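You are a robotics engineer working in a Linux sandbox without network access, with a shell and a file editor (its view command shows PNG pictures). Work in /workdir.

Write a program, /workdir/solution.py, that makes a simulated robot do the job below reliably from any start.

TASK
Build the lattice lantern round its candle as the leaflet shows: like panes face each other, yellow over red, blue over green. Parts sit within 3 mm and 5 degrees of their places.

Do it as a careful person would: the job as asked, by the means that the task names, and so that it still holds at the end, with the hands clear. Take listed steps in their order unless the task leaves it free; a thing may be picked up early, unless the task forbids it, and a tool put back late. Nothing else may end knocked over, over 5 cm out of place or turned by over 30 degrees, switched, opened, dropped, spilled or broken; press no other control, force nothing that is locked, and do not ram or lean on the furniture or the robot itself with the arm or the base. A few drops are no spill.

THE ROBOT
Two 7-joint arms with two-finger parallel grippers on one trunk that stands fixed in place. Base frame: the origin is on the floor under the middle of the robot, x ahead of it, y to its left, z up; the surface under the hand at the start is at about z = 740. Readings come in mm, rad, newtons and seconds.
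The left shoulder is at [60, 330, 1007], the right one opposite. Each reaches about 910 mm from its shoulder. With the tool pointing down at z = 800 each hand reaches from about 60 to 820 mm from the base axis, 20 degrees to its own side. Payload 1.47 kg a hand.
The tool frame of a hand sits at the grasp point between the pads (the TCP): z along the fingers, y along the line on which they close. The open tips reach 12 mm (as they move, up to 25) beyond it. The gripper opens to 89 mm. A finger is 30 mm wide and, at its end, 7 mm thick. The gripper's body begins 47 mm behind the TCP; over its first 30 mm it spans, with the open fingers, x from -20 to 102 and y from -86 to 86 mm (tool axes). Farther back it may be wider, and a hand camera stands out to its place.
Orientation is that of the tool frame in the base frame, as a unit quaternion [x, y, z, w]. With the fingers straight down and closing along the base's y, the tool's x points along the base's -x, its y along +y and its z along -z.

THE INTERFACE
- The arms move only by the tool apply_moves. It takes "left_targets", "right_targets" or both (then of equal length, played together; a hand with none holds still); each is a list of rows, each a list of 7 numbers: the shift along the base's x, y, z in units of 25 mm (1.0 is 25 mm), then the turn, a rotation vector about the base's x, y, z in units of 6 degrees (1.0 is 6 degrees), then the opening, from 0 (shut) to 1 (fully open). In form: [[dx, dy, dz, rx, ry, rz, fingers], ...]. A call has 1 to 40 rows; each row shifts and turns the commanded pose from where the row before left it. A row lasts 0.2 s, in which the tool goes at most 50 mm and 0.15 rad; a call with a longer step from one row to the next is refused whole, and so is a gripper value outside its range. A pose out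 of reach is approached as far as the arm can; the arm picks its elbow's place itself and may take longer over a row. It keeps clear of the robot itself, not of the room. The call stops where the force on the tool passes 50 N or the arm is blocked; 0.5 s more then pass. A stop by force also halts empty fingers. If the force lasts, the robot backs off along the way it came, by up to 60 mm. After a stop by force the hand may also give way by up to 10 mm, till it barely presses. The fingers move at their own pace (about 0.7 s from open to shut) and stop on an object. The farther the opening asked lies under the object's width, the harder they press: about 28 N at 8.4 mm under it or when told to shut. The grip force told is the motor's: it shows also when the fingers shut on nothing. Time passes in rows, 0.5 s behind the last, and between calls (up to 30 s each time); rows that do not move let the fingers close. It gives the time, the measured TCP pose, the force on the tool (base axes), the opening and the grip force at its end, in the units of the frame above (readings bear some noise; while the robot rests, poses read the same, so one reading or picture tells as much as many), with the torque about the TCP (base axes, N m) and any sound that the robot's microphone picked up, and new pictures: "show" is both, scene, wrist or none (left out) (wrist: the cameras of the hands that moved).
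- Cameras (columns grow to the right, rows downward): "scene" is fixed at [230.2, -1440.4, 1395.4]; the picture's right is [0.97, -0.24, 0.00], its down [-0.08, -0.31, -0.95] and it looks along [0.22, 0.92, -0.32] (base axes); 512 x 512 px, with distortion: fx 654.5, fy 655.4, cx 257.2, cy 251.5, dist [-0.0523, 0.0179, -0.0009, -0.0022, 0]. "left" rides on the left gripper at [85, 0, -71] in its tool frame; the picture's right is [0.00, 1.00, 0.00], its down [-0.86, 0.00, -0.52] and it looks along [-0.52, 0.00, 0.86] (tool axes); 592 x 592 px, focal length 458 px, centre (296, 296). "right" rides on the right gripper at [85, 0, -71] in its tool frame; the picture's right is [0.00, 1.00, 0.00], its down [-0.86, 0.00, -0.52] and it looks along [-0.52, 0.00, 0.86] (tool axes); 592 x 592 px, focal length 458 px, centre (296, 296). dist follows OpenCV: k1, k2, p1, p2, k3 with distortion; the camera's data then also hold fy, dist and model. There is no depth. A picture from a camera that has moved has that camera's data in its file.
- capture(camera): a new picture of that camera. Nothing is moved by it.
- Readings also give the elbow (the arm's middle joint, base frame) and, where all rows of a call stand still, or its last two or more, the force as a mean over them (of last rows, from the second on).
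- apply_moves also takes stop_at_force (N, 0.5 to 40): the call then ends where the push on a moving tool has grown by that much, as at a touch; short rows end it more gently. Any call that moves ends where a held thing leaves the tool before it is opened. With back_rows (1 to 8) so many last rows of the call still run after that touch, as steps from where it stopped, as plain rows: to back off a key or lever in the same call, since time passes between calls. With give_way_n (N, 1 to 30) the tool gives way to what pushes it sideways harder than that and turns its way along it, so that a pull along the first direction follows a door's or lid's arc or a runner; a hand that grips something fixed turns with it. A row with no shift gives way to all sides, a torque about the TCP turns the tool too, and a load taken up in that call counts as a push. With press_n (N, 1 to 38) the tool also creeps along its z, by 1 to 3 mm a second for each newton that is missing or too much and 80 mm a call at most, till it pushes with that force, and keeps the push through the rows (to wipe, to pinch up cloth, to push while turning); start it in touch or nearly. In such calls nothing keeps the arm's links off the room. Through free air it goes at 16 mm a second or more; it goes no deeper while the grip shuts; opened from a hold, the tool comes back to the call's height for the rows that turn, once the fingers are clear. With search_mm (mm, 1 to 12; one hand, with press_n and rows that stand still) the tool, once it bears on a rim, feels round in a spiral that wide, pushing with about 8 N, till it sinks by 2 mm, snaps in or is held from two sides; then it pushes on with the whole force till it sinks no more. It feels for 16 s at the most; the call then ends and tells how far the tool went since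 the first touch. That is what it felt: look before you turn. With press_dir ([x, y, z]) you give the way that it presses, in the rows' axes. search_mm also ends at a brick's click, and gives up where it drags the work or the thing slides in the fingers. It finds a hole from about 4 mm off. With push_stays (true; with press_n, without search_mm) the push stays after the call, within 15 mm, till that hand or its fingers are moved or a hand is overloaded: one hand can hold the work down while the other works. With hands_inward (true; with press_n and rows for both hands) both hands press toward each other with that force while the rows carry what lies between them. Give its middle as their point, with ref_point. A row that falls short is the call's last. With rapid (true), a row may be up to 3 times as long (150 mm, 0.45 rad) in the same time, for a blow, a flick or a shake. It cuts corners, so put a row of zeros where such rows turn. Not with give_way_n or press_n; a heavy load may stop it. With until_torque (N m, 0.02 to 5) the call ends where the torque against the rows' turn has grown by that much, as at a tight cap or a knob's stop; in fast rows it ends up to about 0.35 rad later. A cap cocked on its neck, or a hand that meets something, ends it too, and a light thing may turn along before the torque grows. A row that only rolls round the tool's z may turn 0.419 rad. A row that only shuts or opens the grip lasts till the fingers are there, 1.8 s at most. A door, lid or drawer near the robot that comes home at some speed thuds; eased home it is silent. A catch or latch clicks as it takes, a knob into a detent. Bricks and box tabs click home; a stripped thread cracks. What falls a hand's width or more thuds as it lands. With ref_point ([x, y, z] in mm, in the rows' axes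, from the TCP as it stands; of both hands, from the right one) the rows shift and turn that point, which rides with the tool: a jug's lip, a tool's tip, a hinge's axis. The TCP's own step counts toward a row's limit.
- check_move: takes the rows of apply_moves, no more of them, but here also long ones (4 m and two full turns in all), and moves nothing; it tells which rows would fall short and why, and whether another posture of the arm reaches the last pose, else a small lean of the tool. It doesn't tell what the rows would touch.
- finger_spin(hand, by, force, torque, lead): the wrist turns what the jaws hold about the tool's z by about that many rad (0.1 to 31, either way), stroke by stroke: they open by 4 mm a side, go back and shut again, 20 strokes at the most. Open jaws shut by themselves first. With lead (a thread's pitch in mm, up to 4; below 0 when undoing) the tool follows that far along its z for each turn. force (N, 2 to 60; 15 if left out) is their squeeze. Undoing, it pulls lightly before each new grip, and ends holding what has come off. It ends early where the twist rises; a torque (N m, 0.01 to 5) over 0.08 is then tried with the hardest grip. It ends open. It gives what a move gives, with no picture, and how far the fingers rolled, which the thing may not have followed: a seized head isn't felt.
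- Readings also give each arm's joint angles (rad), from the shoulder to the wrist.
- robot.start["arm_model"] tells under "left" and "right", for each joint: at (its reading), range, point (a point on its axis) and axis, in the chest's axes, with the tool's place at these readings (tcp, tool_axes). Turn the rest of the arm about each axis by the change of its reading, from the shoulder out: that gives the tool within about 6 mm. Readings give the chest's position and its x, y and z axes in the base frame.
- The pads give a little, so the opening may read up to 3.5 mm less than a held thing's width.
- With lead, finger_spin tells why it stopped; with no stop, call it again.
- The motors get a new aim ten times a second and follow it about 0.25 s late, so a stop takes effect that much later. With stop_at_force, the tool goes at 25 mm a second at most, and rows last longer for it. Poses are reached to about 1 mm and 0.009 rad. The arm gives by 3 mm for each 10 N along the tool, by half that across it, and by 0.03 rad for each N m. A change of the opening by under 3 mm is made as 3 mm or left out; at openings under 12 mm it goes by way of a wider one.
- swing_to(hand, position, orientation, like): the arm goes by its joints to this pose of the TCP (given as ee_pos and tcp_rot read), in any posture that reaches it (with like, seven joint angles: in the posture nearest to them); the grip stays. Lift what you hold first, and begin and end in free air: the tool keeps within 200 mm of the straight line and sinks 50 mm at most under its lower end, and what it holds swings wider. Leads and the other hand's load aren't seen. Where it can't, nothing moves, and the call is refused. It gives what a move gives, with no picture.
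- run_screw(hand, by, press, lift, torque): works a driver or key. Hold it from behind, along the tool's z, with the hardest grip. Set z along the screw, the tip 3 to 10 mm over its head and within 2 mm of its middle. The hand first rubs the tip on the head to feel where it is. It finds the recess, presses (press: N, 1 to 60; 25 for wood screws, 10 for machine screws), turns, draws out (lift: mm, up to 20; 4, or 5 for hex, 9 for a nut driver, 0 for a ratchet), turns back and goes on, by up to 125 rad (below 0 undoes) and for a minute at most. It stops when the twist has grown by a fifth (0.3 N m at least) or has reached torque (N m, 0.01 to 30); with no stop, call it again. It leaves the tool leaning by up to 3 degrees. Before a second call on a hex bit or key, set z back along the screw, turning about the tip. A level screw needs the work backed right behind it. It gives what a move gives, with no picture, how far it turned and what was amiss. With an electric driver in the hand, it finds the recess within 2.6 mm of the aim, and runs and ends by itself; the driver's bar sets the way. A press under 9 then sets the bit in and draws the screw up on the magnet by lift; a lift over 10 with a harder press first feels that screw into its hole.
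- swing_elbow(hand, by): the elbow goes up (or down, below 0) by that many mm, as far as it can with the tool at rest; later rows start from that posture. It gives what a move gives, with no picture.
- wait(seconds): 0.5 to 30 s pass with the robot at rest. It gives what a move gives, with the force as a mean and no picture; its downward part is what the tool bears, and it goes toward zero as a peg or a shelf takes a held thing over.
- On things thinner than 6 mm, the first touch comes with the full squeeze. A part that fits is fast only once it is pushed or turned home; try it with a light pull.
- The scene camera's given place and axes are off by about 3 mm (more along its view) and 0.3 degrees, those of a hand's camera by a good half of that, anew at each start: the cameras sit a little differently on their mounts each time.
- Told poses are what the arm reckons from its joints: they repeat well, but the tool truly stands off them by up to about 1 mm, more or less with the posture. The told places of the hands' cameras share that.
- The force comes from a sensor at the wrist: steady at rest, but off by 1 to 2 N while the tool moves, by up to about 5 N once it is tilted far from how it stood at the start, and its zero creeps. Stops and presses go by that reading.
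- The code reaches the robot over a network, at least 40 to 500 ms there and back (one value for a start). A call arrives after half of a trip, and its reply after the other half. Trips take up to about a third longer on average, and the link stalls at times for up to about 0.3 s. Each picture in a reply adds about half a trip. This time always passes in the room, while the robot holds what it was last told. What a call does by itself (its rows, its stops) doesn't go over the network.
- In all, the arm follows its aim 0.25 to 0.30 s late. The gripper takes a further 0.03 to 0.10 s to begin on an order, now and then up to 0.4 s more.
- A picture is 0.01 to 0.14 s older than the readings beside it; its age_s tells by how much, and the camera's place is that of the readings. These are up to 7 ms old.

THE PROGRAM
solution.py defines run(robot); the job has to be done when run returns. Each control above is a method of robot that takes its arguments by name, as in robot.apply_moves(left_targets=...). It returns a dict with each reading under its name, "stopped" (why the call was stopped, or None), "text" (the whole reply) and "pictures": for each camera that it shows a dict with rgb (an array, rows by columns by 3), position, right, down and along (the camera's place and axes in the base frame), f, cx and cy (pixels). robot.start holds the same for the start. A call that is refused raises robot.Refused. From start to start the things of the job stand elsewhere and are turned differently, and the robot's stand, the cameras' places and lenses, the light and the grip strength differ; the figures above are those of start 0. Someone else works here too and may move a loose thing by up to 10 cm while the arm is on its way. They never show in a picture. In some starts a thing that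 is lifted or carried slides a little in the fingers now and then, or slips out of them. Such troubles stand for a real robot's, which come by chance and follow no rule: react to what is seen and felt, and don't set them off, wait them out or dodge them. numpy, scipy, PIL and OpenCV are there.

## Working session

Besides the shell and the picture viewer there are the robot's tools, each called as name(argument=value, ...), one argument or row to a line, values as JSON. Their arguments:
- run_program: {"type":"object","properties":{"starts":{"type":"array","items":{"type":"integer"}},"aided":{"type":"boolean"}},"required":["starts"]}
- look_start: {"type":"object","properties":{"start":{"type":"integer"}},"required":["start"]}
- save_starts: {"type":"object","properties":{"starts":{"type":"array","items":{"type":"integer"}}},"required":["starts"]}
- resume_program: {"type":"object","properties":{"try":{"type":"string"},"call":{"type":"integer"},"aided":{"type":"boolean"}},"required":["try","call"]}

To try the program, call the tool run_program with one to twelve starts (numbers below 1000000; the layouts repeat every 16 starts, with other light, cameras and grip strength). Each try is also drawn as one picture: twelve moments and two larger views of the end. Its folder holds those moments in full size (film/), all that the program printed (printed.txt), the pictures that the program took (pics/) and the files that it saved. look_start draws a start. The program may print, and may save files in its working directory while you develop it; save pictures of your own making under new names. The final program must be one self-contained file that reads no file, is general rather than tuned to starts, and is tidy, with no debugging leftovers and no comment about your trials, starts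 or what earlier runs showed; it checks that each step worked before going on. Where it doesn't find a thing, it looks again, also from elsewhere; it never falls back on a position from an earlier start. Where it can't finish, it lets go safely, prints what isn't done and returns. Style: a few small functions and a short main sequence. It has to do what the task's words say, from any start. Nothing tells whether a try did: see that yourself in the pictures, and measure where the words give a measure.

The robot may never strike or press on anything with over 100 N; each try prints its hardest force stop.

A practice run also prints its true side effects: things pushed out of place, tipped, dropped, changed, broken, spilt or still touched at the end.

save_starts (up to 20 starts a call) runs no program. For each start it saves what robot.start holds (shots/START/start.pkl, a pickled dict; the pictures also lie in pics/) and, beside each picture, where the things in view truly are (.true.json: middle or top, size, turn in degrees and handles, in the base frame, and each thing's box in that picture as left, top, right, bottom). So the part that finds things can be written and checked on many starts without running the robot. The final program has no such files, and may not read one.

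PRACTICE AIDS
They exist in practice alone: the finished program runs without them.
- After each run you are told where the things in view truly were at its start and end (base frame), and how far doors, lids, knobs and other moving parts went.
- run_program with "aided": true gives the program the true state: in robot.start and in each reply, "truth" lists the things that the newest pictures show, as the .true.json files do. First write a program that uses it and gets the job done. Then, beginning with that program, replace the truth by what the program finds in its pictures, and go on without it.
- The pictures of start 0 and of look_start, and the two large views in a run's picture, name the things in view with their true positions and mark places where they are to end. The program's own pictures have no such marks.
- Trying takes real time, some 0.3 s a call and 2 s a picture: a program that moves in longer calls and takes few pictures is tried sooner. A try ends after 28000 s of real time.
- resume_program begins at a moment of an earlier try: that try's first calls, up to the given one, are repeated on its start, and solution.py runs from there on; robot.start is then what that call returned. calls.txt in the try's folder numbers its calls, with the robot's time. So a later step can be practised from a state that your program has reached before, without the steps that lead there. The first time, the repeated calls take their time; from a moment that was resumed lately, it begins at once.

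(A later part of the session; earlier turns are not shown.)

```bash
cd /workdir && sed -n 560,1000p solution.py
```

```text
    sums = 0
    for view in views:
        lens = np.array([[view.focal, 0, view.centre[0], 0], [0, view.focal, view.centre[1], 0], [0, 0, 1, 0]])
        free = view.uncovered(blockers + view.hands)
        sums = sums + cv2.warpPerspective(np.dstack([view.mask(colour) * free, free]), lens @ inv(view.pose) @ plane,
                                          MAP_SIZE, flags=cv2.INTER_LINEAR | cv2.WARP_INVERSE_MAP)
    return (sums[..., 0] / 255 / (sums[..., 1] + 0.7)) ** 2


def widest_patch(votes):
    """The connected patch of a map that stretches farthest from left to right."""
    cells = cv2.morphologyEx(np.uint8(votes > 0.25), cv2.MORPH_OPEN, np.ones((3, 3)))
    count, labels, sizes, _ = cv2.connectedComponentsWithStats(cells)
    return labels == max(range(1, count), key=lambda label: sizes[label, cv2.CC_STAT_HEIGHT], default=-1)


def find_table(views):
    """Maps of how far each cell lies inside the table's edge, and how far from anything on the table."""
    def inside(cells):
        return CELL * (cv2.distanceTransform(cells, cv2.DIST_L2, 3) - cv2.distanceTransform(1 - cells, cv2.DIST_L2, 3))

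    bare = cv2.morphologyEx(np.uint8(colour_map(views, "table", TABLE) > 0.4), cv2.MORPH_OPEN, np.ones((15, 15)))
    return inside(cv2.fillConvexPoly(bare.copy(), cv2.convexHull(cv2.findNonZero(bare)), 1)), inside(bare)


def find_leaflet(views):
    """The room that the leaning leaflet takes, from the white line of its foot."""
    between_arms = np.abs(MAP_CORNER[1] + CELL * np.arange(MAP_SIZE[1]))[:, None] < 520
    sheet = widest_patch(colour_map(views, "white", TABLE + 8) * between_arms)
    rows = np.flatnonzero(sheet.any(1))
    if len(rows) * CELL < 200:
        return Boxes()
    front = np.column_stack([MAP_CORNER + CELL * np.column_stack([sheet[rows].argmax(1), rows]), 0 * rows])
    lines = [shift(a) @ turn(Z, heading(b - a) - 90) for a, b in itertools.combinations(front[::8], 2)]
    line = max(lines, key=lambda line: (np.abs(carry(inv(line), front)[:, 0]) < 5).sum())
    across, along, _ = carry(inv(line), front).T
    middle = np.median(along[np.abs(across) < 5])
    return Boxes.around(box((-4, 38), 235, (-10, 310))).at(line @ shift(0, middle, TABLE + 8) @ turn(Y, 32))


def read_map(cells, *points):
    """The least value of a map at some points."""
    return sample(cells, (np.array([points])[..., :2] - MAP_CORNER) / CELL).min()


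def disc(point, radius):
    """A map that is 1 near a point and 0 elsewhere."""
    cell = np.int32((point[:2] - MAP_CORNER) / CELL).tolist()
    return cv2.circle(np.zeros(MAP_SIZE[::-1], np.float32), cell, int(radius / CELL), 1, -1)


def stencil(shape, pose, height):
    """The shape's section at a height, less a border round it."""
    reach = int(length(shape.corners).max() / CELL) + 6
    y, x = np.mgrid[-reach:reach + 1, -reach:reach + 1] * CELL
    cells = np.column_stack([x.ravel(), y.ravel(), np.full(x.size, height)])
    inside = np.float32(shape.contains(carry(inv(pose), cells), -0.8)).reshape(x.shape)
    border = cv2.dilate(inside, np.ones((11, 11))) - cv2.dilate(inside, np.ones((3, 3)))
    return inside / inside.sum() - border / border.sum()


def guesses(views, kind, count, blockers, where, ground=TABLE + 7):
    """The likeliest poses of parts that rest near the height of ground, each with its score."""
    for rest, period, share in kind.rests:
        heights = carry(rest, kind.shape.corners)[:, 2]
        rest, level = shift(0, 0, ground - heights.min()) @ rest, ground + share * np.ptp(heights)
        votes = colour_map(views, kind.colour, level, blockers)
        poses = [turn(Z, yaw) @ rest for yaw in range(0, period, max(6, period // 30))]
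        scores = np.array([cv2.filter2D(votes, -1, stencil(kind.shape, pose, level)) for pose in poses])
        best = scores.max(0) * where
        for _ in range(count):
            _, score, _, (column, row) = cv2.minMaxLoc(best)
            if score > 0.08:
                place = shift(*(MAP_CORNER + [CELL * column, CELL * row]), 0)
                yield place @ poses[scores[:, row, column].argmax()], score
            cv2.circle(best, (column, row), 14, 0, -1)


def levelled(pose):
    """The pose with its most nearly vertical axis made vertical."""
    axis = max((sign * axis for axis in pose[:3, :3].T for sign in (1, -1)), key=lambda axis: axis[2])
    return about(shift(pos(pose)), turn(unit(np.cross(axis, Z)), angle(axis, Z))) @ pose


def tilt(pose):
    return difference(pose, levelled(pose))[1]


def measure(views, kind, starts, blockers):
    """The pose, near one of the starts, that agrees best with the pictures, and how well it does."""
    results, leeway = [], [4, 4, 4, 5, 5, 0.01 if kind is CANDLE else 5]
    for start in starts:
        rough = fit(views, kind, start, start, leeway, blockers, (10, 7, 5))
        for pose in [start] + [rough @ other for other in [UPRIGHT, *kind.lookalikes]]:
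            pose = fit(views, kind, pose, pose, leeway, blockers, (5, 3, 2))
            if tilt(pose) > 3:
                results.append((pose, agreement(views, (kind, pose, blockers)) - 0.02))
            if tilt(pose) < 6:
                pose = fit(views, kind, levelled(pose), shift(pos(pose)), [2, 2, 2, 0.01, 0.01, 1], blockers, (3, 2))
                results.append((pose, agreement(views, (kind, pose, blockers))))
    return max(results, key=lambda result: result[1])


def search(views, kind, starts, blockers, rounds):
    """As measure, but also tries the best pose so far tipped at random about its corners."""
    random = np.random.default_rng(len(views))
    best = measure(views, kind, starts, blockers)
    for size in (6, 12, 25) * rounds:
        pivot = shift(random.choice(kind.shape.corners))
        start = best[0] @ about(pivot, turn(random.choice([X, X, Y, Z]), random.normal(0, size)))
        start = shift(random.normal(0, size / 4, 3) * [0.5, 0.5, 1]) @ start
        best = max(best, measure(views, kind, [start], blockers), key=lambda result: result[1])
    return best


def clearest(views, kind, count, candidates, blockers, rounds):
    """Up to so many parts near the candidate poses that take no other thing's room, each with its score."""
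    results, scores = [], {}
    for guess, likelihood in candidates:
        near = [view for view in views if view.shows(carry(guess, kind.shape.filling), view.hands).mean() > 0.4]
        results.append((*search(near, kind, [guess], blockers, rounds), likelihood))
    for pose, score, _ in sorted(results, key=lambda result: -result[1] * result[2] ** 0.4):
        part, others = Part(kind, pose), blockers + bulk_of(scores)
        if (score > SEEN and len(scores) < count and part.bulk.gap(others) > (-9 if score > CLEAR else -3)
                and Boxes.around(pos(pose)[None]).gap(others) > 0.5):
            scores[part] = score
    return scores


def find(views, kind, count, blockers, where, ground=TABLE + 7, long_shots=()):
    """Up to so many parts of a kind, the clearest first. If too few are clear, it searches harder and wider."""
    scores = clearest(views, kind, count, guesses(views, kind, count + 2, blockers, where, ground), blockers, 0)
    if sum(score > SURE and read_map(where, pos(part.pose)) > 0.5 for part, score in scores.items()) < count:
        candidates = [*guesses(views, kind, count + 4, blockers, where, ground), *long_shots]
        scores = clearest(views, kind, count, candidates, blockers, 4)
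    return list(scores)


def board_guesses(parts, holders):
    """The likeliest poses of the board in whose holders these parts stand."""
    standing = [part.pose for part in parts if abs(part.pose[2, 2]) > 0.95]
    feet = np.reshape([[*pos(pose)[:2], TABLE] for pose in standing], (-1, 3))
    poses = [shift(foot) @ turn(Z, wrap(heading(pose[:, 0]), 90)) @ shift(-holder)
             for foot, pose in zip(feet, standing) for holder in holders]
    return sorted(poses, key=lambda pose: length(feet[:, None] - carry(pose, holders)).min(1).clip(0, 20).sum())[:8]


def in_rack(pane, rack):
    """The pose of a pane, set right by the slot under its top edge if there is one, for its foot hardly shows."""
    pose = inv(rack) @ pane
    top, yaw = carry(pose, 25 * np.sign(pose[2, 2]) * Z), heading(pose[:, 0]) % 180
    aside = min(top[0] - ROWS[:, 0], key=abs)
    if abs(pose[2, 2]) < 0.9 or abs(yaw - 90) > 4 or abs(aside) > 8 or abs(top[1]) > 100 or abs(top[2] - 59) > 4:
        return pane
    lean = 1.3 * aside if abs(aside) > 2.5 else 0
    return rack @ shift(*top[:2], 59) @ turn(Z, yaw) @ turn(X, lean) @ shift(0, 0, -25)


def wick_contrast(views, pose, blockers):
    """How clearly a thin line stands out from the top of a candle at this pose."""
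    wick, contrasts = np.outer([23.5, 24.5, 25.5, 26.5], Z), [0.0]
    for view in views:
        hidden = CANDLE.shape.hit(wick, unit(pos(inv(pose) @ view.pose) - wick)).any()
        if not hidden and view.shows(carry(pose, wick), blockers + view.hands).all():
            pixels = view.project(carry(pose, wick))
            across = unit(pixels[-1] - pixels[0]) @ [[0, 1], [-1, 0]] * view.focal / length(pos(view.pose) - pos(pose))
            profile = sample(view.smooth, pixels[:, None] + np.outer(np.arange(-3, 3.1, 0.25), across)).mean(0)
            left, right = profile[6:-6] - profile[:-12], profile[6:-6] - profile[12:]
            contrasts.append((np.minimum(abs(left), abs(right)) * (left * right > 0)).sum(1).max())
    return max(contrasts)


# ------------------------------------------------------------------ the arms

WIDE_OPEN = 88.8
DOWN = turn(Y, 180)
CAMERA_PLACE = np.array([85.0, 0.0, -71.0])
FOREARM = Boxes.around(box(120, 120, (-330, -200)))


class Setback(Exception):
    """A step did not work out, and may be tried again after a new look."""


def tip(opening):
    """How far the fingers reach beyond the TCP."""
    return np.interp(opening, [0, 20, 40, 55, 70, 80, 89], [24.6, 25.2, 24.1, 22, 18.7, 15.5, 12])


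def hand_bulk(narrow, wide, margin=0.0):
    """The room that a hand takes while its fingers go from one opening to another."""
    inner, outer, end = narrow / 2, wide / 2 + margin, max(tip(narrow), tip(wide))
    finger = [box(15 + margin, (inner, outer + 7), (end - 41, end)),
              box(8 + margin, (inner + 7, outer + 13), (end - 41, end - 9)),
              box(15 + margin, (inner + 2, outer + 22), (end - 56, end - 41)),
              box(15 + margin, (10, max(56 + margin, outer + 45)), (-70, end - 56))]
    body = [box((-20 - margin, 28.5), 56, (-72, -45)), box(38, 56, (-200, -72)), box((-58, -30), 18, (-135, -85)),
            box((20, 75), 25, (-110, -72)), box((72, 110), 28, (-110, -60)), box(75, 75, (-330, -200))]
    return Boxes.around(*finger, *[piece * [1, -1, 1] for piece in finger], *body)


def fingertips_shape():
    """The ends of the wide open fingers: a rubber pad on a slightly larger plate."""
    layers = [hull(box(half, y, (-20, end - 2)), box(half - 2, y, (-20, end))) + [0.4, 0, 0]
              for half, y, end in [(14.7, (44.4, 46.4), 9.4), (15.6, (46.4, 51.4), 10.4)]]
    return Shape(*layers, *[layer * [1, -1, 1] for layer in layers])


class Arm:
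    """An arm with its hand and camera.

    Bias is how far its readings lie from its camera's told places. Offset is added
    to both, so that the two arms agree on where things are.
    """

    def __init__(self, robot, side):
        self.robot, self.side, self.sign = robot, side, 1 if side == "left" else -1
        self.shoulder = np.array(robot.start["chest position"]) + [60, 330 * self.sign, 0]
        self.bias = self.offset = np.zeros(3)
        camera = camera_pose(robot.start["pictures"][side])
        self.bias = carry(self.read(robot.start), CAMERA_PLACE) - pos(camera)
        self.pose = self.read(robot.start)
        self.told_mount = self.mount = inv(self.pose) @ camera
        self.table_tint = None
        self.fingers = WIDE_OPEN
        self.hold = None

    def read(self, reply):
        self.opening, self.weight = reply[f"{self.side}_opening"], -reply[f"{self.side}_contact_force"][2]
        pose = shift(reply[f"{self.side}_ee_pos"] - self.bias + self.offset)
        pose[:3, :3] = Rotation.from_quat(reply[f"{self.side}_tcp_rot"]).as_matrix()
        return pose

    @property
    def bulk(self):
        return (hand_bulk(self.opening, self.opening) + FOREARM).at(self.pose)

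    @property
    def load(self):
        """The room that the held part takes, in the tool's frame."""
        return self.hold.kind.shape.bulk.at(self.hold.pose)

    def distance(self, pose):
        return length((pos(pose) - self.shoulder)[:2])

    def wrist(self, pose):
        return pos(pose) - 247 * pose[:3, 2] - self.shoulder

    def spare_reach(self, pose):
        wrist = self.wrist(pose)
        along = wrist @ pose[:3, 2]
        return 643 - np.hypot(along, np.sqrt(wrist @ wrist - along ** 2) - 76)

    def roll(self, pose):
        """The last joint's angle at a pose that points down: 180 is the middle of its range."""
        ahead = np.cross(pose[:3, 1], Z) - pose[:3, 0]
        return self.sign * (heading(ahead) - heading(self.wrist(pose))) % 360

    def reaches(self, pose):
        return self.spare_reach(pose) > 0 and abs(self.roll(pose) - 180) < 160

    def down_at(self, point, roll):
        return shift(point) @ turn(Z, heading(point - self.shoulder) + self.sign * roll) @ DOWN

    def leant(self, pose, pivot):
        """The pose, leant about a point as far as the arm needs to reach it."""
        axis = unit(np.cross(pivot - self.shoulder, Z))
        poses = [about(shift(pivot), turn(axis, lean)) @ pose for lean in range(0, 46, 3)]
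        return next((pose for pose in poses if self.spare_reach(pose) > 4), poses[-1])

    def posture(self, pose):
        """Joint angles, with the elbow up, that about give a pose that points down."""
        wrist = self.wrist(pose)
        out, up = length(wrist[:2]) - 76, wrist[2]
        upper, lower, span = 297.7, 351.2, min(np.hypot(out, up), 645)
        shoulder = np.arctan2(out, up) - np.arccos((upper ** 2 + span ** 2 - lower ** 2) / (2 * upper * span)) - 0.177
        elbow = np.pi - np.arccos((upper ** 2 + lower ** 2 - span ** 2) / (2 * upper * lower)) + 0.4
        return [np.radians(-self.sign * heading(wrist)), shoulder, 0, elbow, 0, np.pi - shoulder - elbow,
                np.radians(self.roll(pose) - 180)]

    def swing(self, pose, posture=None):
        """Goes to a pose by the joints, through free air."""
        try:
            reply = self.robot.swing_to(hand=self.side, position=(pos(pose) + self.bias - self.offset).tolist(),
                                        orientation=Rotation.from_matrix(pose[:3, :3]).as_quat().tolist(),
                                        like=[float(joint) for joint in posture or self.posture(pose)])
        except self.robot.Refused as refusal:
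            raise Setback(f"the {self.side} arm cannot get there ({refusal})") from None
        if not self.arrived(reply, pose):
            raise Setback(f"the {self.side} arm stopped short ({reply['stopped']})")

    def go(self, pose):
        """Swings to a pose that points down; if need be, by way of one in front of the shoulder."""
        try:
            self.swing(pose)
        except Setback:
            roll = (self.roll(self.pose) + self.roll(pose)) / 2
            self.swing(self.down_at(self.shoulder + [420, -100 * self.sign, 70], roll))
            self.swing(pose)

    def move(self, pose, step=20.0, touch=None):
        """Goes straight to a pose. With touch it ends at that force, and tells whether it did."""
        way, spin = pos(pose) - pos(self.pose), rotvec(pose @ inv(self.pose))
        count = min(40, 1 + int(max(length(way) / step, length(spin) / 5)))
        row = [*(way / count / 25).tolist(), *(spin / count / 6).tolist(), min(1.0, float(self.fingers) / WIDE_OPEN)]
        guard = {"stop_at_force": touch} if touch else {}
        try:
            reply = self.robot.apply_moves(**{f"{self.side}_targets": [row] * count}, **guard)
        except self.robot.Refused as refusal:
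            raise Setback(f"the {self.side} arm cannot get there ({refusal})") from None
        if not self.arrived(reply, pose) and not (touch and reply["stopped"]):
            raise Setback(f"the {self.side} arm stopped short ({reply['stopped'] or 'out of reach'})")
        return bool(reply["stopped"])

    def arrived(self, reply, goal):
        reached = self.read(reply)
        there = not reply["stopped"] and "out of reach" not in reply["text"]
        self.pose = goal if there else reached
        return not reply["stopped"] and difference(reached, goal)[0] < 8

    def feel(self, pose, force=8):
        return self.move(pose, step=4, touch=force)

    def set_fingers(self, opening):
        if opening != self.fingers:
            self.fingers = opening
            self.move(self.pose)

    def holding(self):
        return self.hold is not None and abs(self.opening - self.hold.grip.width + 0.5) < 2.8

    def release(self):
        opening, self.hold = self.hold.grip.opening, None
        self.set_fingers(opening)


# ------------------------------------------------------------- ways to grip

SEAT, PASS, MOVE = "to seat it", "to pass it to the other hand", "to set it down elsewhere"


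@dataclass
class Grip:
    """A way to hold a part: the tool's pose in the part's frame, what it is good for and what it costs.

    A pane at the end of the arm's reach is first rocked toward the robot in its slot.
    """
    tool: np.ndarray
    rock: np.ndarray
    width: float
    opening: float
    depth: float
    use: str
    cost: float


@dataclass
class Hold:
    """A part in a hand, with its pose in the tool's frame and where it was taken from.

    Tare is the weight that the hand bore without it.
    """
    kind: Kind
    grip: Grip
    pose: np.ndarray
    origin: np.ndarray
    tare: float
    returnable: bool = True


def either_way(*sizes):
    return (0, *sizes, *[-size for size in sizes])


def grips(use, tips, along, closing, width, depth, backs, slides=(0,), pitches=either_way(8, 16), rocks=(0,), turns=2):
    """Grips with the fingertips at a point, or somewhat back from it, beside it or leaning."""
    site, found = shift(tips), []
    site[:3, :3] = np.column_stack([np.cross(closing, along), closing, along])
    for back, slide, pitch, rock, spin in itertools.product(backs, slides, pitches, rocks, spins(turns)):
        tool = site @ shift(slide, 0, -back - 0.26 * abs(pitch)) @ spin @ turn(Y, pitch) @ shift(0, 0, -tip(width))
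        cost = 80 * back / depth + abs(slide) + abs(pitch) + 4 * abs(rock) + abs(tips[0])
        if use == PASS:
            cost -= 8 * (site @ spin)[2, 0]
        found.append(Grip(tool, rocked(rock), width, width + 13 + 1.5 * abs(rock), depth - back, use, cost))
    return found


def makeshift_grips(shape):
    """All sorts of grips across a box-like shape."""
    half, found = -shape.corners.min(0), []
    for along, closing, across in itertools.permutations([X, Y, Z]):
        width, side = 2 * half @ closing, half @ across
        found += grips(MOVE, along * (half @ along - 16), -along, closing, width, 16,
                       (0, 6, 10, 12.5), either_way(side / 2, side / 2 + 10, side + 5), either_way(8, 16, 25, 40))
    return [replace(grip, cost=grip.cost + 20 * (grip.depth < 5)) for grip in found]


def skew_grips():
    """Grips on a rail's ends that are turned a little, for one that stands askew against an edge."""
    ways = [carry(turn(Z, skew), X) for skew in (7, -7, 13, -13, 19, -19)]
    return [replace(grip, cost=grip.cost + 38 + 20 * abs(way[1])) for way in ways
            for grip in grips(MOVE, (0, 0, -4), -Z, way, 69 * way[0], 11, (0,), either_way(3, 4.5, 6, 8, 10), (0,))]


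def plug_grips():
    """Slanting grips across the plug of an overturned roof, with the fingers' corners at its plate."""
    ways = {slant: carry(turn(X, -slant), -Y) for slant in (6, 12, 18, 26, 34, 42)}
    return [replace(grip, cost=grip.cost + abs(slant - 15)) for slant, way in ways.items()
            for grip in grips(PASS, (0, -10, 15 * way[1]), way, X, 54, 20, (0,), pitches=(0,))]


def covering(shape, candidates):
    """The grips in which both pads cover enough of the shape."""
    pad = np.mgrid[-14:15, 0:1, -20:-1].reshape(3, -1).T + 0.5 * Z

    def covered(grip, side):
        return shape.contains(carry(grip.tool, pad + [0, side * (grip.width / 2 - 0.6), tip(grip.width)])).sum()

    return [grip for grip in candidates if min(covered(grip, 1), covered(grip, -1)) > min(18, 1.5 * grip.depth)]


PANE_GRIPS = (grips(SEAT, (0, 0, 5), -Z, Y, 4, 19, (0, 4, 8), pitches=either_way(6), rocks=either_way(4, 7, 10, 15))
              + grips(PASS, (0, -5.2, 0), -Y, X, 69, 7.2, (0, 2.5, 4), either_way(12), either_way(5, 10))
              + grips(PASS, (21, 0, 0), -X, Y, 4, 13.5, (0,), pitches=(0,))
              + makeshift_grips(PANE_SHAPE))
GRIPS = dict.fromkeys(PANES, covering(PANE_SHAPE, PANE_GRIPS))
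GRIPS |= {kind: covering(kind.shape, candidates) for kind, candidates in [
    (BASE, grips(MOVE, (0, 0, 1.5), -Z, Y, 39, 7.5, (0,), pitches=either_way(5, 10), turns=12)),
    (CANDLE, grips(SEAT, (0, 0, -8), -Z, Y, 30, 30, (0, 5, 9, 13, 17), turns=1)
     + grips(PASS, (0, -12, -16), -Y, X, 30, 27, (0, 4, 8), either_way(4, 8))
     + grips(MOVE, (0, 4, 0.5), -Y, Z, 43.5, 11, (0,), either_way(4, 8), either_way(8))),
    (POST, grips(SEAT, (0, 0, 26), -Z, Y, 20, 42, (0,), pitches=either_way(8, 16, 24, 32, 40), turns=1)
     + grips(PASS, (0, -8.5, -8), -Y, X, 20, 18.5, (0, 3, 6, 10), (0, 12, 25, 40))),
    (RAIL, grips(SEAT, (0, 0, -5.7), -Z, Y, 12, 12.7, (0, 1, 2.5, 4, 6), either_way(6, 12), either_way(8, 16, 24),
                 turns=1)
     + grips(PASS, (0, -4.8, 0), -Y, X, 69, 10.8, (0, 1, 2.5), either_way(5, 10, 12.5, 14.5))
     + grips(PASS, (33, -4.8, 0), -Y, Z, 14, 10.8, (0, 1, 2.5))
     + makeshift_grips(RAIL_SHAPE) + skew_grips()),
    (FRAME, grips(SEAT, (0, 40.5, -5.5), -Z, Y, 25, 12.5, (0, 1.5, 3), either_way(8), either_way(8))),
    (ROOF, grips(SEAT, (0, 0, 28.5), -Z, Y, 22, 23.5, (0,), turns=12) + plug_grips())]}
```

```bash
cd /workdir && sed -n 1000,1340p solution.py
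```

```text
# ----------------------------------------------------------------- the bench

EASY_REACH = 640.0
# Places of the left hand, and rolls, from which it overlooks its half of the table.
OUTLOOKS = [(430, 470, 70), (650, 470, 85), (690, 320, 180), (650, 130, 290), (430, 130, 300), (440, 330, 335)]


class Bench:
    """The two arms and what is known of the things on the table."""

    def __init__(self, robot):
        self.arms = [Arm(robot, "left"), Arm(robot, "right")]
        self.random = np.random.default_rng(0)
        self.table = self.bare = self.likely = self.base = None
        self.leaflet, self.board_poses = Boxes(), {}
        self.loose, self.seated, self.failed_grips = [], [], []

    def other(self, arm):
        return self.arms[arm is self.arms[0]]

    def nearest_arm(self, pose):
        return min(self.arms, key=lambda arm: arm.distance(pose))

    @property
    def boards(self):
        return bulk_of(Part(*board) for board in self.board_poses.items())

    def lantern(self, but=None):
        """The room taken by the base and the parts on it."""
        if self.base is None or but is self.base:
            return Boxes()
        return self.base.bulk + bulk_of(place for place in self.seated if place is not but).at(self.base.pose)

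    def things(self, but=None, margin=9):
        """The room taken by the lantern, the loose parts and the leaflet, with a margin before that."""
        loose = bulk_of(part for part in self.loose if part is not but)
        return self.leaflet.at(shift(-margin * X)) + self.lantern(but) + loose

    def blockers(self, but=None):
        """What may hide a part from a camera."""
        return self.things(but, margin=0) + self.boards.at(shift(0, 0, -2))

    def obstacles(self, arm, but=None):
        """What a hand has to keep clear of."""
        table = Boxes.around(box((250, 1200), 900, (TABLE - 50, TABLE)))
        return self.things(but) + self.boards + table + self.other(arm).bulk

    def aloft(self, arm, pose):
        """The pose above this one at which the hand, with what it holds, passes over everything."""
        top = (self.lantern() + bulk_of(self.loose)).corners()[..., 2].max(initial=TABLE + 155)
        other = self.other(arm)
        if other.hold:
            top = max(top, other.pose[2, 3] + max(60, 110 * other.pose[2, 0]),
                      other.load.at(other.pose).corners()[..., 2].max())
        points = carry(arm.hold.pose, arm.hold.kind.shape.corners) if arm.hold else 25 * Z[None]
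        raised = lifted(pose, max(0, top + 28 - carry(pose, points)[:, 2].min()))
        return arm.leant(raised, carry(raised, points).mean(0) * [1, 1, 0] + (top + 28) * Z)

    def rise(self, arm):
        pose = self.aloft(arm, arm.pose)
        if pose[2, 3] > arm.pose[2, 3] + 5:
            arm.move(pose)

    def travel(self, arm, pose):
        """Brings the hand over a pose, with the other one out of its way."""
        if not self.other(arm).hold:
            self.park(self.other(arm))
        self.rise(arm)
        arm.go(self.aloft(arm, pose))

    def park(self, arm):
        place = arm.shoulder + [300, 70 * arm.sign, 70]
        if length(pos(arm.pose) - place) > 20:
            self.rise(arm)
            arm.go(arm.down_at(place, 250))

    def look(self, arm):
        arm.move(arm.pose)
        picture = arm.robot.capture(camera=arm.side)["pictures"][arm.side]
        return View(picture, arm, arm.bulk + self.other(arm).bulk)

    def look_round(self, arm, point, rolls=(60, 180, 300), back=0.0, higher=0.0):
        """Pictures of a point from several sides."""
        if not arm.hold:
            arm.set_fingers(WIDE_OPEN)
        views = []
        for roll in sorted(rolls, reverse=bool(arm.roll(arm.pose) > 180)):
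            pose = arm.down_at(point, roll) @ shift(back, 0, 0)
            pose[2, 3] = max(TABLE + 208, point[2] + 120) + higher
            self.travel(arm, arm.leant(pose, point))
            views.append(self.look(arm))
        return views

    def survey(self, scatter=0.0):
        """Pictures of the whole table, from places that are scattered by so much."""
        views = []
        for arm in self.arms:
            self.rise(arm)
            arm.set_fingers(WIDE_OPEN)
            for x, y, roll in OUTLOOKS + scatter * self.random.uniform(-1, 1, (len(OUTLOOKS), 3)):
                self.travel(arm, arm.down_at(np.array([x, y * arm.sign, TABLE + 310]), np.clip(roll, 25, 335)))
                views.append(self.look(arm))
            if arm.table_tint is None:
                arm.table_tint = table_tint(views[-len(OUTLOOKS):])
        return views

    def woodwork(self, pose):
        """The base and the posts and frame on it, were it at this pose, each with what may hide it."""
        pieces, around = [Part(BASE, UPRIGHT), *self.seated], self.blockers(but=self.base)
        return [(piece.kind, pose @ piece.pose, around + bulk_of(p for p in pieces if p is not piece).at(pose))
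                for piece in pieces if piece.kind in (BASE, POST, FRAME)]

    def measure_lantern(self, views, start):
        """The lantern's pose on the table near a start, and how well the pictures agree with it."""
        sights = [sight for kind, pose, blockers in self.woodwork(start)
                  for sight in sights_of(views, kind, pose, start, blockers)]
        pose = start @ nudge(align(sights, ON_TABLE, (10, 7, 5, 3, 2)))
        return pose, agreement(views, *self.woodwork(pose))

    def find_lantern(self, views):
        """Finds the base with the parts on it, in its old place or elsewhere."""
        before = self.base.pose
        starts = [shift((pos(guess) - pos(before)) * [1, 1, 0]) @ before
                  @ turn(Z, wrap(heading(guess[:, 0]) - heading(before[:, 0]), 90))
                  for guess, _ in guesses(views, BASE, 3, self.leaflet, self.likely, TABLE)]
        pose, score = max((self.measure_lantern(views, start) for start in [before, *starts]), key=lambda r: r[1])
        if score < LIKELY:
            raise Setback("the lantern is not to be seen")
        self.base.pose = pose

    def find_base(self, views):
        found = find(views, BASE, 1, self.leaflet, self.likely, TABLE)
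        if not found:
            raise Setback("the base is not to be seen")
        self.base = found[0]

    def find_board(self, views, kind, starts):
        """Finds a board where it lay before, or near one of the starts."""
        things, before = self.things(), [self.board_poses[kind]] if kind in self.board_poses else []
        poses = [fit(views, kind, start, start, ON_TABLE, things, (10, 7, 5, 3, 2)) for start in before + starts]
        if not poses:
            raise Setback(f"the {kind.name} is not to be seen")
        self.board_poses[kind] = max(poses, key=lambda pose: agreement(views, (kind, pose, things)))

    def guesses_on_lantern(self, views, kind):
        """The likeliest poses of a part that has fallen onto the base or onto the parts on it."""
        where, top = self.likely * disc(pos(self.base.pose), 65), self.lantern().corners()[..., 2].max()
        for ground in np.arange(self.base.pose[2, 3], top + 15, 59):
            yield from guesses(views, kind, 2, Boxes(), where, ground)

    def find_parts(self, views):
        """Finds the base, the parts that are not on it, and their boards."""
        self.loose = [part for part in self.loose if abs(pos(inv(self.base.pose) @ part.pose)[:2]).max() < 55]
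        if self.seated:
            self.find_lantern(views)
        else:
            self.find_base(views)
        wanted = [place.kind for step in STEPS for place in step if place not in self.seated]
        for kind in (FRAME, ROOF, POST, CANDLE, BLUE, YELLOW, GREEN, RED, RAIL):
            count = wanted.count(kind) - sum(part.kind is kind for part in self.loose)
            if count > 0:
                self.loose += find(views, kind, count, self.things(margin=0), self.likely,
                                   long_shots=self.guesses_on_lantern(views, kind))
        posts, panes = ([part for part in self.loose if part.kind in kinds] for kinds in ([POST], PANES))
        self.find_board(views, STAND, board_guesses(posts, CUPS))
        self.find_board(views, RACK, board_guesses(panes, SLOTS))
        for pane in panes:
            pane.pose = in_rack(pane.pose, self.board_poses[RACK])

    def doubt(self, part):
        """Makes the place of a part that a close look did not bear out less likely in later searches."""
        self.loose = [other for other in self.loose if other is not part]
        self.likely *= 1 - 0.65 * disc(pos(part.pose), 25)


def table_tint(views):
    """The tints of the table, as those of most of what is bright in front of the robot."""
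    points = np.mgrid[450:720:8, -450:450:8, TABLE:TABLE + 1].reshape(3, -1).T
    found = np.vstack([sample(tints(view.rgb), view.project(points)[None])[0][view.shows(points, view.hands)]
                       for view in views])
    return np.median(found[found[:, 2] > np.percentile(found[:, 2], 90) - 0.5], 0)


def calibrate(bench, arm, middle):
    """Measures how the camera sits on the hand, from the fingertips and the base seen from all sides.

    The arm's offset is then chosen so that it sees the top of the base at middle.
    """
    views = bench.look_round(arm, middle, (40, 220)) + bench.look_round(arm, middle, (130, 310), higher=80)
    bench.find_base(views)
    base, mount, blockers = bench.base.pose, arm.told_mount, bench.things(but=bench.base)
    sights = [(view, BASE.shape, BASE.colour, blockers + view.hands,
               lambda x, tool=view.tool: inv(tool @ mount @ nudge(x[:6])) @ base @ nudge(x[6:])) for view in views]
    fingertips = fingertips_shape()
    sights += [(view, fingertips, "black", Boxes(), lambda x: inv(mount @ nudge(x[:6]))) for view in views]
    x = align(sights, [1.5, 1.5, 3, 0.17, 0.17, 0.17, 5, 5, 5, 2, 2, 3], (14, 10, 6, 3, 2, 2))
    arm.mount, base = mount @ nudge(x[:6]), levelled(base @ nudge(x[6:]))
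    if min(agreement([view], (BASE, base, blockers)) for view in views) < SURE or length(middle - pos(base)) > 8:
        raise Setback("the pictures of the base do not agree")
    change = middle - pos(base)
    arm.offset, arm.pose, bench.base.pose = arm.offset + change, shift(change) @ arm.pose, shift(change) @ base


def take_stock(bench):
    """Finds the table, the leaflet, the parts and their boards, and calibrates the cameras."""
    views = bench.survey(scatter=0 if bench.table is None else 40)
    (bench.table, bench.bare), bench.leaflet = find_table(views), find_leaflet(views)
    bench.likely = ramp(bench.table, -50, 40)
    bench.find_parts(views)
    middle = pos(bench.base.pose) * [1, 1, 0] + (TABLE - BASE.shape.corners[:, 2].min()) * Z
    for arm in reversed(bench.arms):
        calibrate(bench, arm, middle)
    bench.find_parts(views)
    if len(bench.loose) < sum(map(len, STEPS)):
        bench.find_parts(views + bench.survey(scatter=50))


# ---------------------------------------------------------------- picking up

def measure_part(bench, arm, part, views, starts, rounds):
    """A part's pose in close pictures, and how well they agree. One that the other hand holds may have slid in it."""
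    giver, rack = bench.other(arm), Part(RACK, bench.board_poses[RACK])
    racked = part.kind in PANES and part.bulk.gap(rack.bulk) < 15
    if racked:
        bench.find_board(views, RACK, [rack.pose @ shift(aside * X) for aside in (-12, -6, 6, 12)])
    blockers = bench.blockers(but=part)
    if giver.hold:
        more = [shift(out * giver.pose[:3, 2] - down * Z) @ part.pose for out in (0, 7) for down in (0, 6, 12)]
    else:
        more = [guess for guess, _ in guesses(views, part.kind, 1, blockers, disc(pos(part.pose), 30))]
    pose, score = search(views, part.kind, starts + more, blockers, rounds)
    return in_rack(pose, bench.board_poses[RACK]) if racked else pose, score


def inspect(bench, arm, part):
    """Measures a part from close by, and from more sides if it is not clear or lies askew."""
    views = bench.look_round(arm, pos(part.pose))
    pose, score = measure_part(bench, arm, part, views, [part.pose], 4)
    if score < CLEAR or tilt(pose) > 12:
        views += bench.look_round(arm, pos(part.pose), (30, 120, 240), back=30)
        pose, score = measure_part(bench, arm, part, views, [part.pose, pose], 12)
    if score < SURE:
        bench.doubt(part)
        raise Setback(f"the {part.kind.name} is not where it was seen")
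    if part.kind is CANDLE and abs(pose[2, 2]) < 0.7:
        pose = max((pose, pose @ turn(Y, 180)), key=lambda end: wick_contrast(views, end, bench.blockers(but=part)))
    part.pose = pose


def backed_off(tool, distance):
    """The tool's pose farther up, with the fingers kept in their planes."""
    closing = tool[:3, 1]
    return shift(distance * unit(Z - closing[2] * closing)) @ tool


def has_room(tool, grip, margin, obstacles):
    """Whether a hand can come down to a pose, and open and shut there."""
    hand = hand_bulk(grip.width, grip.opening, margin)
    return all(hand.at(backed_off(tool, height)).gap(obstacles) > 0.3 for height in (0, 35, 90))


def entry(place):
    """How far above its place a part first meets what guides it."""
    if place.kind in (RAIL, *PANES):
        return 124 - carry(place.pose, place.kind.shape.corners)[:, 2].min()
    return 13


def seating(bench, arm, grip, place):
    """The best of the like poses in which a part can be set in its place with this grip, if there is one."""
    options, obstacles = [], bench.things()
    for likeness in place.kind.likenesses:
        tool = bench.base.pose @ place.pose @ likeness @ grip.tool
        above = lifted(tool, entry(place) + 5)
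        if likeness[2, 2] > 0 and arm.reaches(above) and has_room(tool, grip, 1, obstacles):
            options.append((abs(arm.roll(tool) - 180) - 4 * min(arm.spare_reach(above), 40), place.pose @ likeness))
    return min(options, key=lambda option: option[0])[1] if options else None


def choose_grip(bench, arm, part, place):
    """The best grip for which there is room, and the like pose of the part that it refers to.

    With no place given, any grip will do. Grips like those that have just failed are shunned.
    """
    options, obstacles = [], bench.obstacles(arm, but=part)
    serving = [grip for grip in GRIPS[part.kind] if grip.use != MOVE or not place]
    for likeness, grip in itertools.product(part.kind.likenesses, serving):
        pose = part.pose @ likeness
        tool = pose @ grip.rock @ grip.tool
        jams = grip.rock[2, 2] < 1 and angle((pose @ grip.rock)[:3, 2], Z) > 10.5
        if not jams and tool[2, 2] < -0.68 and arm.reaches(lifted(tool, grip.depth + 12)):
            cost = grip.cost + angle(tool[:3, 2], -Z) / 2 + abs(arm.roll(tool) - 180) / 30
            cost += sum(70 * np.exp(-np.hypot(*difference(tool, failed)) / 25) for failed in bench.failed_grips)
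            options += [(cost, 4, grip, pose, tool), (cost + 10, 1, grip, pose, tool)]
    for cost, margin, grip, pose, tool in sorted(options, key=lambda option: option[0]):
        if cost < 200 and has_room(tool, grip, margin, obstacles):
            if not place or grip.use == PASS or seating(bench, arm, grip, place) is not None:
                return grip, pose
    return None


def reach_down(arm, tool, grip):
    """Lowers the open fingers round a part, and tells whether they got there.

    For a shallow grip they feel for the ground, and draw back by as much as they advance in shutting.
    """
    if grip.depth < 5:
        advance = tip(grip.width) - tip(grip.opening) - 0.4
        arm.feel(lifted(tool @ shift(advance * Z), -8), force=4)
        arm.move(arm.pose @ shift(-advance * Z))
    elif arm.feel(tool, force=6):
        arm.move(lifted(arm.pose, 1))
    return arm.pose[2, 3] < tool[2, 3] + 1 + 0.4 * grip.depth


def grasp(bench, arm, part, grip, pose):
    """Shuts the hand on a part, after a last look from just above it."""
    reach = grip.rock @ grip.tool
    bench.failed_grips += [pose @ reach @ spin for spin in spins(2)]
    arm.set_fingers(grip.opening)
    bench.travel(arm, pose @ reach)
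    arm.move(arm.leant(backed_off(pose @ reach, grip.depth + 22), pos(pose)), step=15)
    views, blockers = [bench.look(arm)], bench.blockers(but=part)
    seen = fit(views, part.kind, pose, shift(pos(pose)), [1.5, 1.5, 0.1, 0.05, 0.05, 0.5], blockers, (7, 4, 2))
    tool = seen @ reach
    if difference(seen, pose)[0] > 4 or edge_agreement(views, (part.kind, seen, blockers)) < LIKELY:
        raise Setback(f"the {part.kind.name} has moved")
    arm.move(backed_off(tool, grip.depth + 6), step=8)
    tare = arm.weight
    if not reach_down(arm, tool, grip):
        raise Setback(f"the fingers met something on their way to the {part.kind.name}")
    with suppress(Setback):  # The call stops if the fingers draw the part out of the other hand.
        arm.set_fingers(max(0, grip.width - 14))
    arm.hold = Hold(part.kind, grip, inv(arm.pose) @ seen @ grip.rock, seen @ grip.rock, tare)
    if not arm.holding():
        raise Setback(f"the fingers did not shut on the {part.kind.name}")
    bench.loose = [other for other in bench.loose if other is not part]
```

```bash
cd /workdir && sed -n 1340,1670p solution.py
```

```text
def lift(bench, arm):
    """Draws what the hand holds straight out of its holder, and raises it."""
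    start = arm.pose
    arm.move(lifted(start, 20), step=6)
    if arm.hold.kind in (POST, *PANES) and arm.weight > arm.hold.tare + 3:
        arm.feel(start)
        arm.release()
        raise Setback("the part sticks in its holder")
    bench.rise(arm)
    check_hold(arm)
    bench.failed_grips = []


def check_hold(arm):
    if not arm.holding():
        raise Setback(f"the {arm.hold.kind.name} has slipped out of the fingers")


def offering(bench, giver):
    """A level pose over the table in which a hand holds its part upright, and the posture for it."""
    level = turn(X, 90 * giver.sign) @ turn(Z, 90 * giver.sign)
    roll = max((0, 90, 180, 270), key=lambda roll: (level @ turn(Z, -roll * giver.sign) @ giver.hold.pose)[2, 2])
    hand, things = hand_bulk(0, WIDE_OPEN) + FOREARM + giver.load, bench.things()
    options = []
    for x, y, height in itertools.product(range(420, 601, 30), range(0, 181, 30), range(190, 311, 20)):
        pose = shift(x, y * giver.sign, TABLE + height) @ level @ turn(Z, -roll * giver.sign)
        if bench.other(giver).distance(pose) < EASY_REACH:
            aside = length((pos(pose) - pos(bench.base.pose))[:2])
            options.append((height - min(read_map(bench.table, pos(pose)), 120) - min(aside, 110), pose))
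    for _, pose in sorted(options, key=lambda option: option[0]):
        if min(hand.at(pose @ shift(0, 0, -back)).gap(things) for back in (0, 70)) > 15:
            return pose, [0.17, 0.21, 0.02, 2.28, 1.72, 1.45, np.radians(roll) - 2.5]
    raise Setback("there is no room to pass the part from hand to hand")


def pass_over(bench, giver, place):
    """Turns a part upright that was taken lying, and has the other hand take it from above."""
    taker = bench.other(giver)
    pose, posture = offering(bench, giver)
    high = TABLE + 330 - pose[2, 3]
    giver.move(giver.leant(lifted(giver.pose, 50), pos(giver.pose)))
    giver.go(giver.down_at(pos(pose) + [0, 120 * giver.sign, high], 180 + np.degrees(posture[6])))
    with suppress(Setback):
        giver.swing(lifted(pose, high), posture)
    giver.move(lifted(pose, high))
    giver.move(pose)
    check_hold(giver)
    part = Part(place.kind, giver.pose @ giver.hold.pose)
    inspect(bench, taker, part)
    choice = choose_grip(bench, taker, part, place)
    if not choice or choice[0].use != SEAT:
        raise Setback(f"the other hand cannot take the {place.kind.name}")
    grasp(bench, taker, part, *choice)
    taker.hold.returnable, bench.failed_grips = False, []
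    giver.release()
    giver.move(giver.pose @ shift(0, 0, -70), step=12)
    giver.move(lifted(giver.pose @ shift(0, 0, -90), high))
    bench.park(giver)
    return taker


def fetch(bench, place):
    """Takes up a part for this place, the handiest first, and returns the arm that holds it upright."""
    for _ in range(3):
        options = [(bench.nearest_arm(part.pose), part) for part in bench.loose if part.kind is place.kind]
        if not options:
            raise Setback(f"no {place.kind.name} is to be seen")
        options.sort(key=lambda option: (not choose_grip(bench, *option, place), option[0].distance(option[1].pose)))
        for arm, part in options:
            inspect(bench, arm, part)
            choice = choose_grip(bench, arm, part, place)
            if choice:
                grasp(bench, arm, part, *choice)
                lift(bench, arm)
                return pass_over(bench, arm, place) if arm.hold.grip.use == PASS else arm
        make_room(bench, [part for _, part in options])
    raise Setback(f"the {place.kind.name} is still hemmed in")


# -------------------------------------------------------------- setting down

def free_spots(bench, part, area, room):
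    """Poses, within an area of the table, that leave so much room round a part; the nearest come first."""
    corners, others = carry(part.pose, part.kind.shape.corners) - pos(part.pose), bench.things(but=part) + bench.boards
    middles = np.mgrid[380:760:10, -560:561:10, TABLE:TABLE + 1].reshape(3, -1).T - corners[:, 2].min() * Z
    for middle in middles[length(middles - pos(part.pose)).argsort()]:
        spot = shift(middle - pos(part.pose)) @ part.pose
        if read_map(area, middle, *(middle + corners)) > room - 5 and Part(part.kind, spot).bulk.gap(others) > room:
            yield spot


def put_down(bench, arm, pose):
    """Lowers the held part onto a pose under it, and lets go."""
    tool = pose @ inv(arm.hold.pose)
    arm.move(lifted(tool, min(50, arm.pose[2, 3] - tool[2, 3])), step=15)
    arm.feel(lifted(tool, -8), force=10)
    arm.release()
    arm.move(backed_off(arm.pose, 45), step=8)
    bench.rise(arm)


def put_away(bench, arm):
    """Puts the held part back where it came from, or else on a free spot."""
    hold, obstacles = arm.hold, bench.things() + bench.boards
    spots = (spot for room in (35, 22, 8) for spot in free_spots(bench, Part(hold.kind, hold.origin), bench.bare, room)
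             if arm.distance(spot) < EASY_REACH + 60 and difference(spot, hold.origin)[0] > 30
             and arm.reaches(spot @ inv(hold.pose)) and has_room(spot @ inv(hold.pose), hold.grip, 4, obstacles))
    spot = hold.origin if hold.returnable else next(spots, None)
    if spot is None:
        raise Setback("there is no free spot on the table")
    bench.travel(arm, spot @ inv(hold.pose))
    check_hold(arm)
    put_down(bench, arm, spot)
    bench.loose.append(Part(hold.kind, spot))


def make_room(bench, hemmed_in):
    """Sets one of the parts that cannot be taken as they should on a free spot, or else a neighbour."""
    gaps = {part: part.bulk.gap(bulk_of(hemmed_in)) for part in bench.loose if part not in hemmed_in}
    for part in hemmed_in + [part for part in sorted(gaps, key=gaps.get) if gaps[part] < 70]:
        arm = bench.nearest_arm(part.pose)
        if choose_grip(bench, arm, part, None):
            inspect(bench, arm, part)
            choice = choose_grip(bench, arm, part, None)
            if choice:
                grasp(bench, arm, part, *choice)
                lift(bench, arm)
                arm.hold.returnable = False
                put_away(bench, arm)
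                return
    raise Setback(f"there is no room to take the {hemmed_in[0].kind.name}")


def bring_base_near(bench):
    """Carries the base by its ring to where both arms reach all of it, unless it stands there."""
    base = bench.base
    if max(arm.distance(base.pose) for arm in bench.arms) < EASY_REACH + 5 and angle(base.pose[:3, 2], Z) < 2:
        return
    arm, others = bench.nearest_arm(base.pose), bench.things(but=base)
    inspect(bench, arm, base)
    choice = choose_grip(bench, arm, base, None)
    spot = next((levelled(spot) for spot in free_spots(bench, base, bench.table, 22)
                 if max(each.distance(spot) for each in bench.arms) < EASY_REACH - 5
                 and all(base.bulk.at(shift(share * (pos(spot) - pos(base.pose)) + 12 * Z)).gap(others) > 0
                         for share in (0.2, 0.4, 0.6, 0.8))), None)
    if not choice or spot is None:
        raise Setback("the base cannot be brought nearer")
    grasp(bench, arm, base, choice[0], choice[1])
    spot = spot @ inv(base.pose) @ choice[1]
    arm.move(lifted(arm.pose, 20), step=5)
    arm.feel(lifted(spot @ inv(arm.hold.pose), arm.hold.origin[2, 3] + 20 - spot[2, 3]))
    base.pose = arm.pose @ arm.hold.pose
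    base.pose[2, 3] = spot[2, 3]
    put_down(bench, arm, base.pose)
    inspect(bench, arm, base)
    if difference(base.pose, spot)[0] > 8:
        raise Setback("the base did not get to its spot")


# ------------------------------------------------------------------ building

AIM_OFFSETS = [(0, 0), (0, 0), (1.5, 0), (-1.5, 0), (0, 1.5), (0, -1.5)]
PLAY_IN_FINGERS = {FRAME: [0.5, 0.3, 3, 1.5, 1, 0.3], ROOF: [0.03, 0.03, 3, 0.05, 0.05, 3]}


def sight_held(bench, arm, view):
    """Measures how the part sits in the fingers, for it may have slid down in them."""
    hold, blockers = arm.hold, bench.things()
    tool = view.tool
    frame = shift(carry(tool, 15 * Z)) @ turn(Z, heading(tool[:, 1]) - 90)
    leeway = PLAY_IN_FINGERS.get(hold.kind, [0.5, 0.3, 3, 0.3, 1, 0.3])
    results = []
    for slide in (0, 3, 6, 9, 12, 15, -3):
        pose = fit([view], hold.kind, lifted(tool @ hold.pose, -slide), frame, leeway, blockers, (6, 4, 2))
        results.append((edge_agreement([view], (hold.kind, pose, blockers)) - 0.003 * abs(slide), inv(tool) @ pose))
    hold.pose = max(results, key=lambda result: result[0])[1]


def sight_lantern(bench, views, noise=0.0):
    """Measures where the lantern stands, and tells whether that is still about where it stood.

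    A change of less than noise is put down to the pictures.
    """
    pose, score = bench.measure_lantern(views, bench.base.pose)
    change = difference(pose, bench.base.pose)[0]
    if score < LIKELY or change > 5:
        return False
    if change > noise:
        bench.base.pose = pose
    return True


def sight(bench, arm):
    """Looks at the held part and the lantern, and tells whether that stood where it should; if not, finds it."""
    view = bench.look(arm)
    check_hold(arm)
    sight_held(bench, arm, view)
    view.hands += arm.load.at(view.tool)
    if sight_lantern(bench, [view], noise=2.5 if arm.hold.kind is ROOF else 0):
        return True
    views = bench.look_round(arm, pos(bench.base.pose), back=20, higher=80)
    for view in views:
        view.hands += arm.load.at(view.tool)
    bench.find_lantern(views)
    return False


def lower_into(bench, arm, place, offset):
    """Lowers the held part into its place, and tells whether it went home."""
    goal = seating(bench, arm, arm.hold.grip, place)
    if goal is None:
        raise Setback(f"the place of the {place.kind.name} is out of reach")

    def tool(height):
        return shift(*offset, height) @ bench.base.pose @ goal @ inv(arm.hold.pose)

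    bench.travel(arm, tool(0) @ shift(-25, 0, 0))
    if not sight(bench, arm):
        return False
    arm.move(bench.aloft(arm, tool(0)))
    arm.move(tool(entry(place) + 16), step=15)
    if not sight(bench, arm):
        return False
    arm.move(tool(entry(place) + 10), step=5)
    arm.feel(tool(-8))
    check_hold(arm)
    if arm.pose[2, 3] > tool(3)[2, 3]:
        sight_held(bench, arm, bench.look(arm))
    if arm.pose[2, 3] < tool(4.5)[2, 3]:
        return True
    arm.move(tool(entry(place) + 10), step=6)
    return False


def install(bench, place):
    """Fetches a part and sets it in its place. One that slips out on the way is looked for there first."""
    arm, home = fetch(bench, place), False
    with suppress(Setback):
        home = any(lower_into(bench, arm, place, offset) for offset in AIM_OFFSETS)
    if arm.holding() and not home:
        raise Setback(f"the {place.kind.name} does not go into its place")
    depth = arm.hold.grip.depth
    arm.release()
    bench.seated.append(place)
    if home:
        arm.move(lifted(arm.pose, max(depth + 5, entry(place))), step=12)
    else:
        check_places(bench, [place])


def in_place(bench, views, place):
    goal, blockers = bench.base.pose @ place.pose, bench.blockers(but=place)
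    pose = fit(views, place.kind, goal, goal, [2, 2, 2, 0.1, 0.1, 1], blockers, (7, 5, 3, 2))
    off, turned = difference(pose, goal)
    return (agreement(views, (place.kind, pose, blockers)) > LIKELY and off < (2.3 if place.kind is ROOF else 3)
            and (turned < 4 or place.kind is CANDLE))


def check_places(bench, places):
    """Looks at the lantern from all sides. A part that is not in its place counts as loose again."""
    arm, views = min(bench.arms, key=lambda arm: difference(arm.pose, bench.base.pose)[0]), []
    for rolls in ((45, 135, 225, 315), (90, 180, 270)):
        views += bench.look_round(arm, carry(bench.base.pose, places[0].pose[2, 3] * Z), rolls, back=35)
        if not sight_lantern(bench, views):
            raise Setback("the lantern has moved")
        places = [place for place in places if not in_place(bench, views, place)]
        if not places:
            return
    for place in places:
        bench.seated.remove(place)
        starts = [lifted(bench.base.pose @ place.pose, height) for height in np.arange(0, entry(place) + 5, 6)]
        pose, score = search(views, place.kind, starts, bench.blockers(), 4)
        if score > SURE:
            bench.loose.append(Part(place.kind, pose))
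    raise Setback(f"the {places[0].kind.name} is not in its place")


def do_step(bench, step):
    for place in step:
        if place not in bench.seated:
            if not bench.seated:
                bring_base_near(bench)
            install(bench, place)
    check_places(bench, step)


def free_hands(bench):
    """Puts away whatever is held, or else sets it down where it is, and takes both hands out of the way."""
    for arm in sorted(bench.arms, key=lambda arm: arm.holding()):
        with suppress(Setback):
            if arm.holding():
                put_away(bench, arm)
        with suppress(Setback):
            if arm.holding():
                arm.feel(lifted(arm.pose, TABLE - arm.bulk.corners()[..., 2].min()), force=5)
        with suppress(Setback):
            if arm.hold:
                arm.release()
            bench.park(arm)


def persist(bench, action, *arguments, tries=12):
    """Does an action; after a setback it frees the hands, looks for the parts anew and tries again."""
    for attempt in range(tries):
        try:
            if attempt and action is not take_stock:
                bench.find_parts(bench.survey(scatter=min(20 * attempt, 60)))
            return action(bench, *arguments)
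        except (Setback, ValueError, cv2.error) as setback:
            print(f"Setback: {setback}.")
            free_hands(bench)
    raise Setback("too many setbacks")


def run(robot):
    bench = Bench(robot)
    try:
        persist(bench, take_stock)
        for step in STEPS:
            persist(bench, do_step, step)
        print("The lantern is built.")
    except Setback:
        missing = [place.kind.name for step in STEPS for place in step if place not in bench.seated]
        print("Not done: " + (", ".join(missing) or "the last check of the lantern") + ".")
    free_hands(bench)
```

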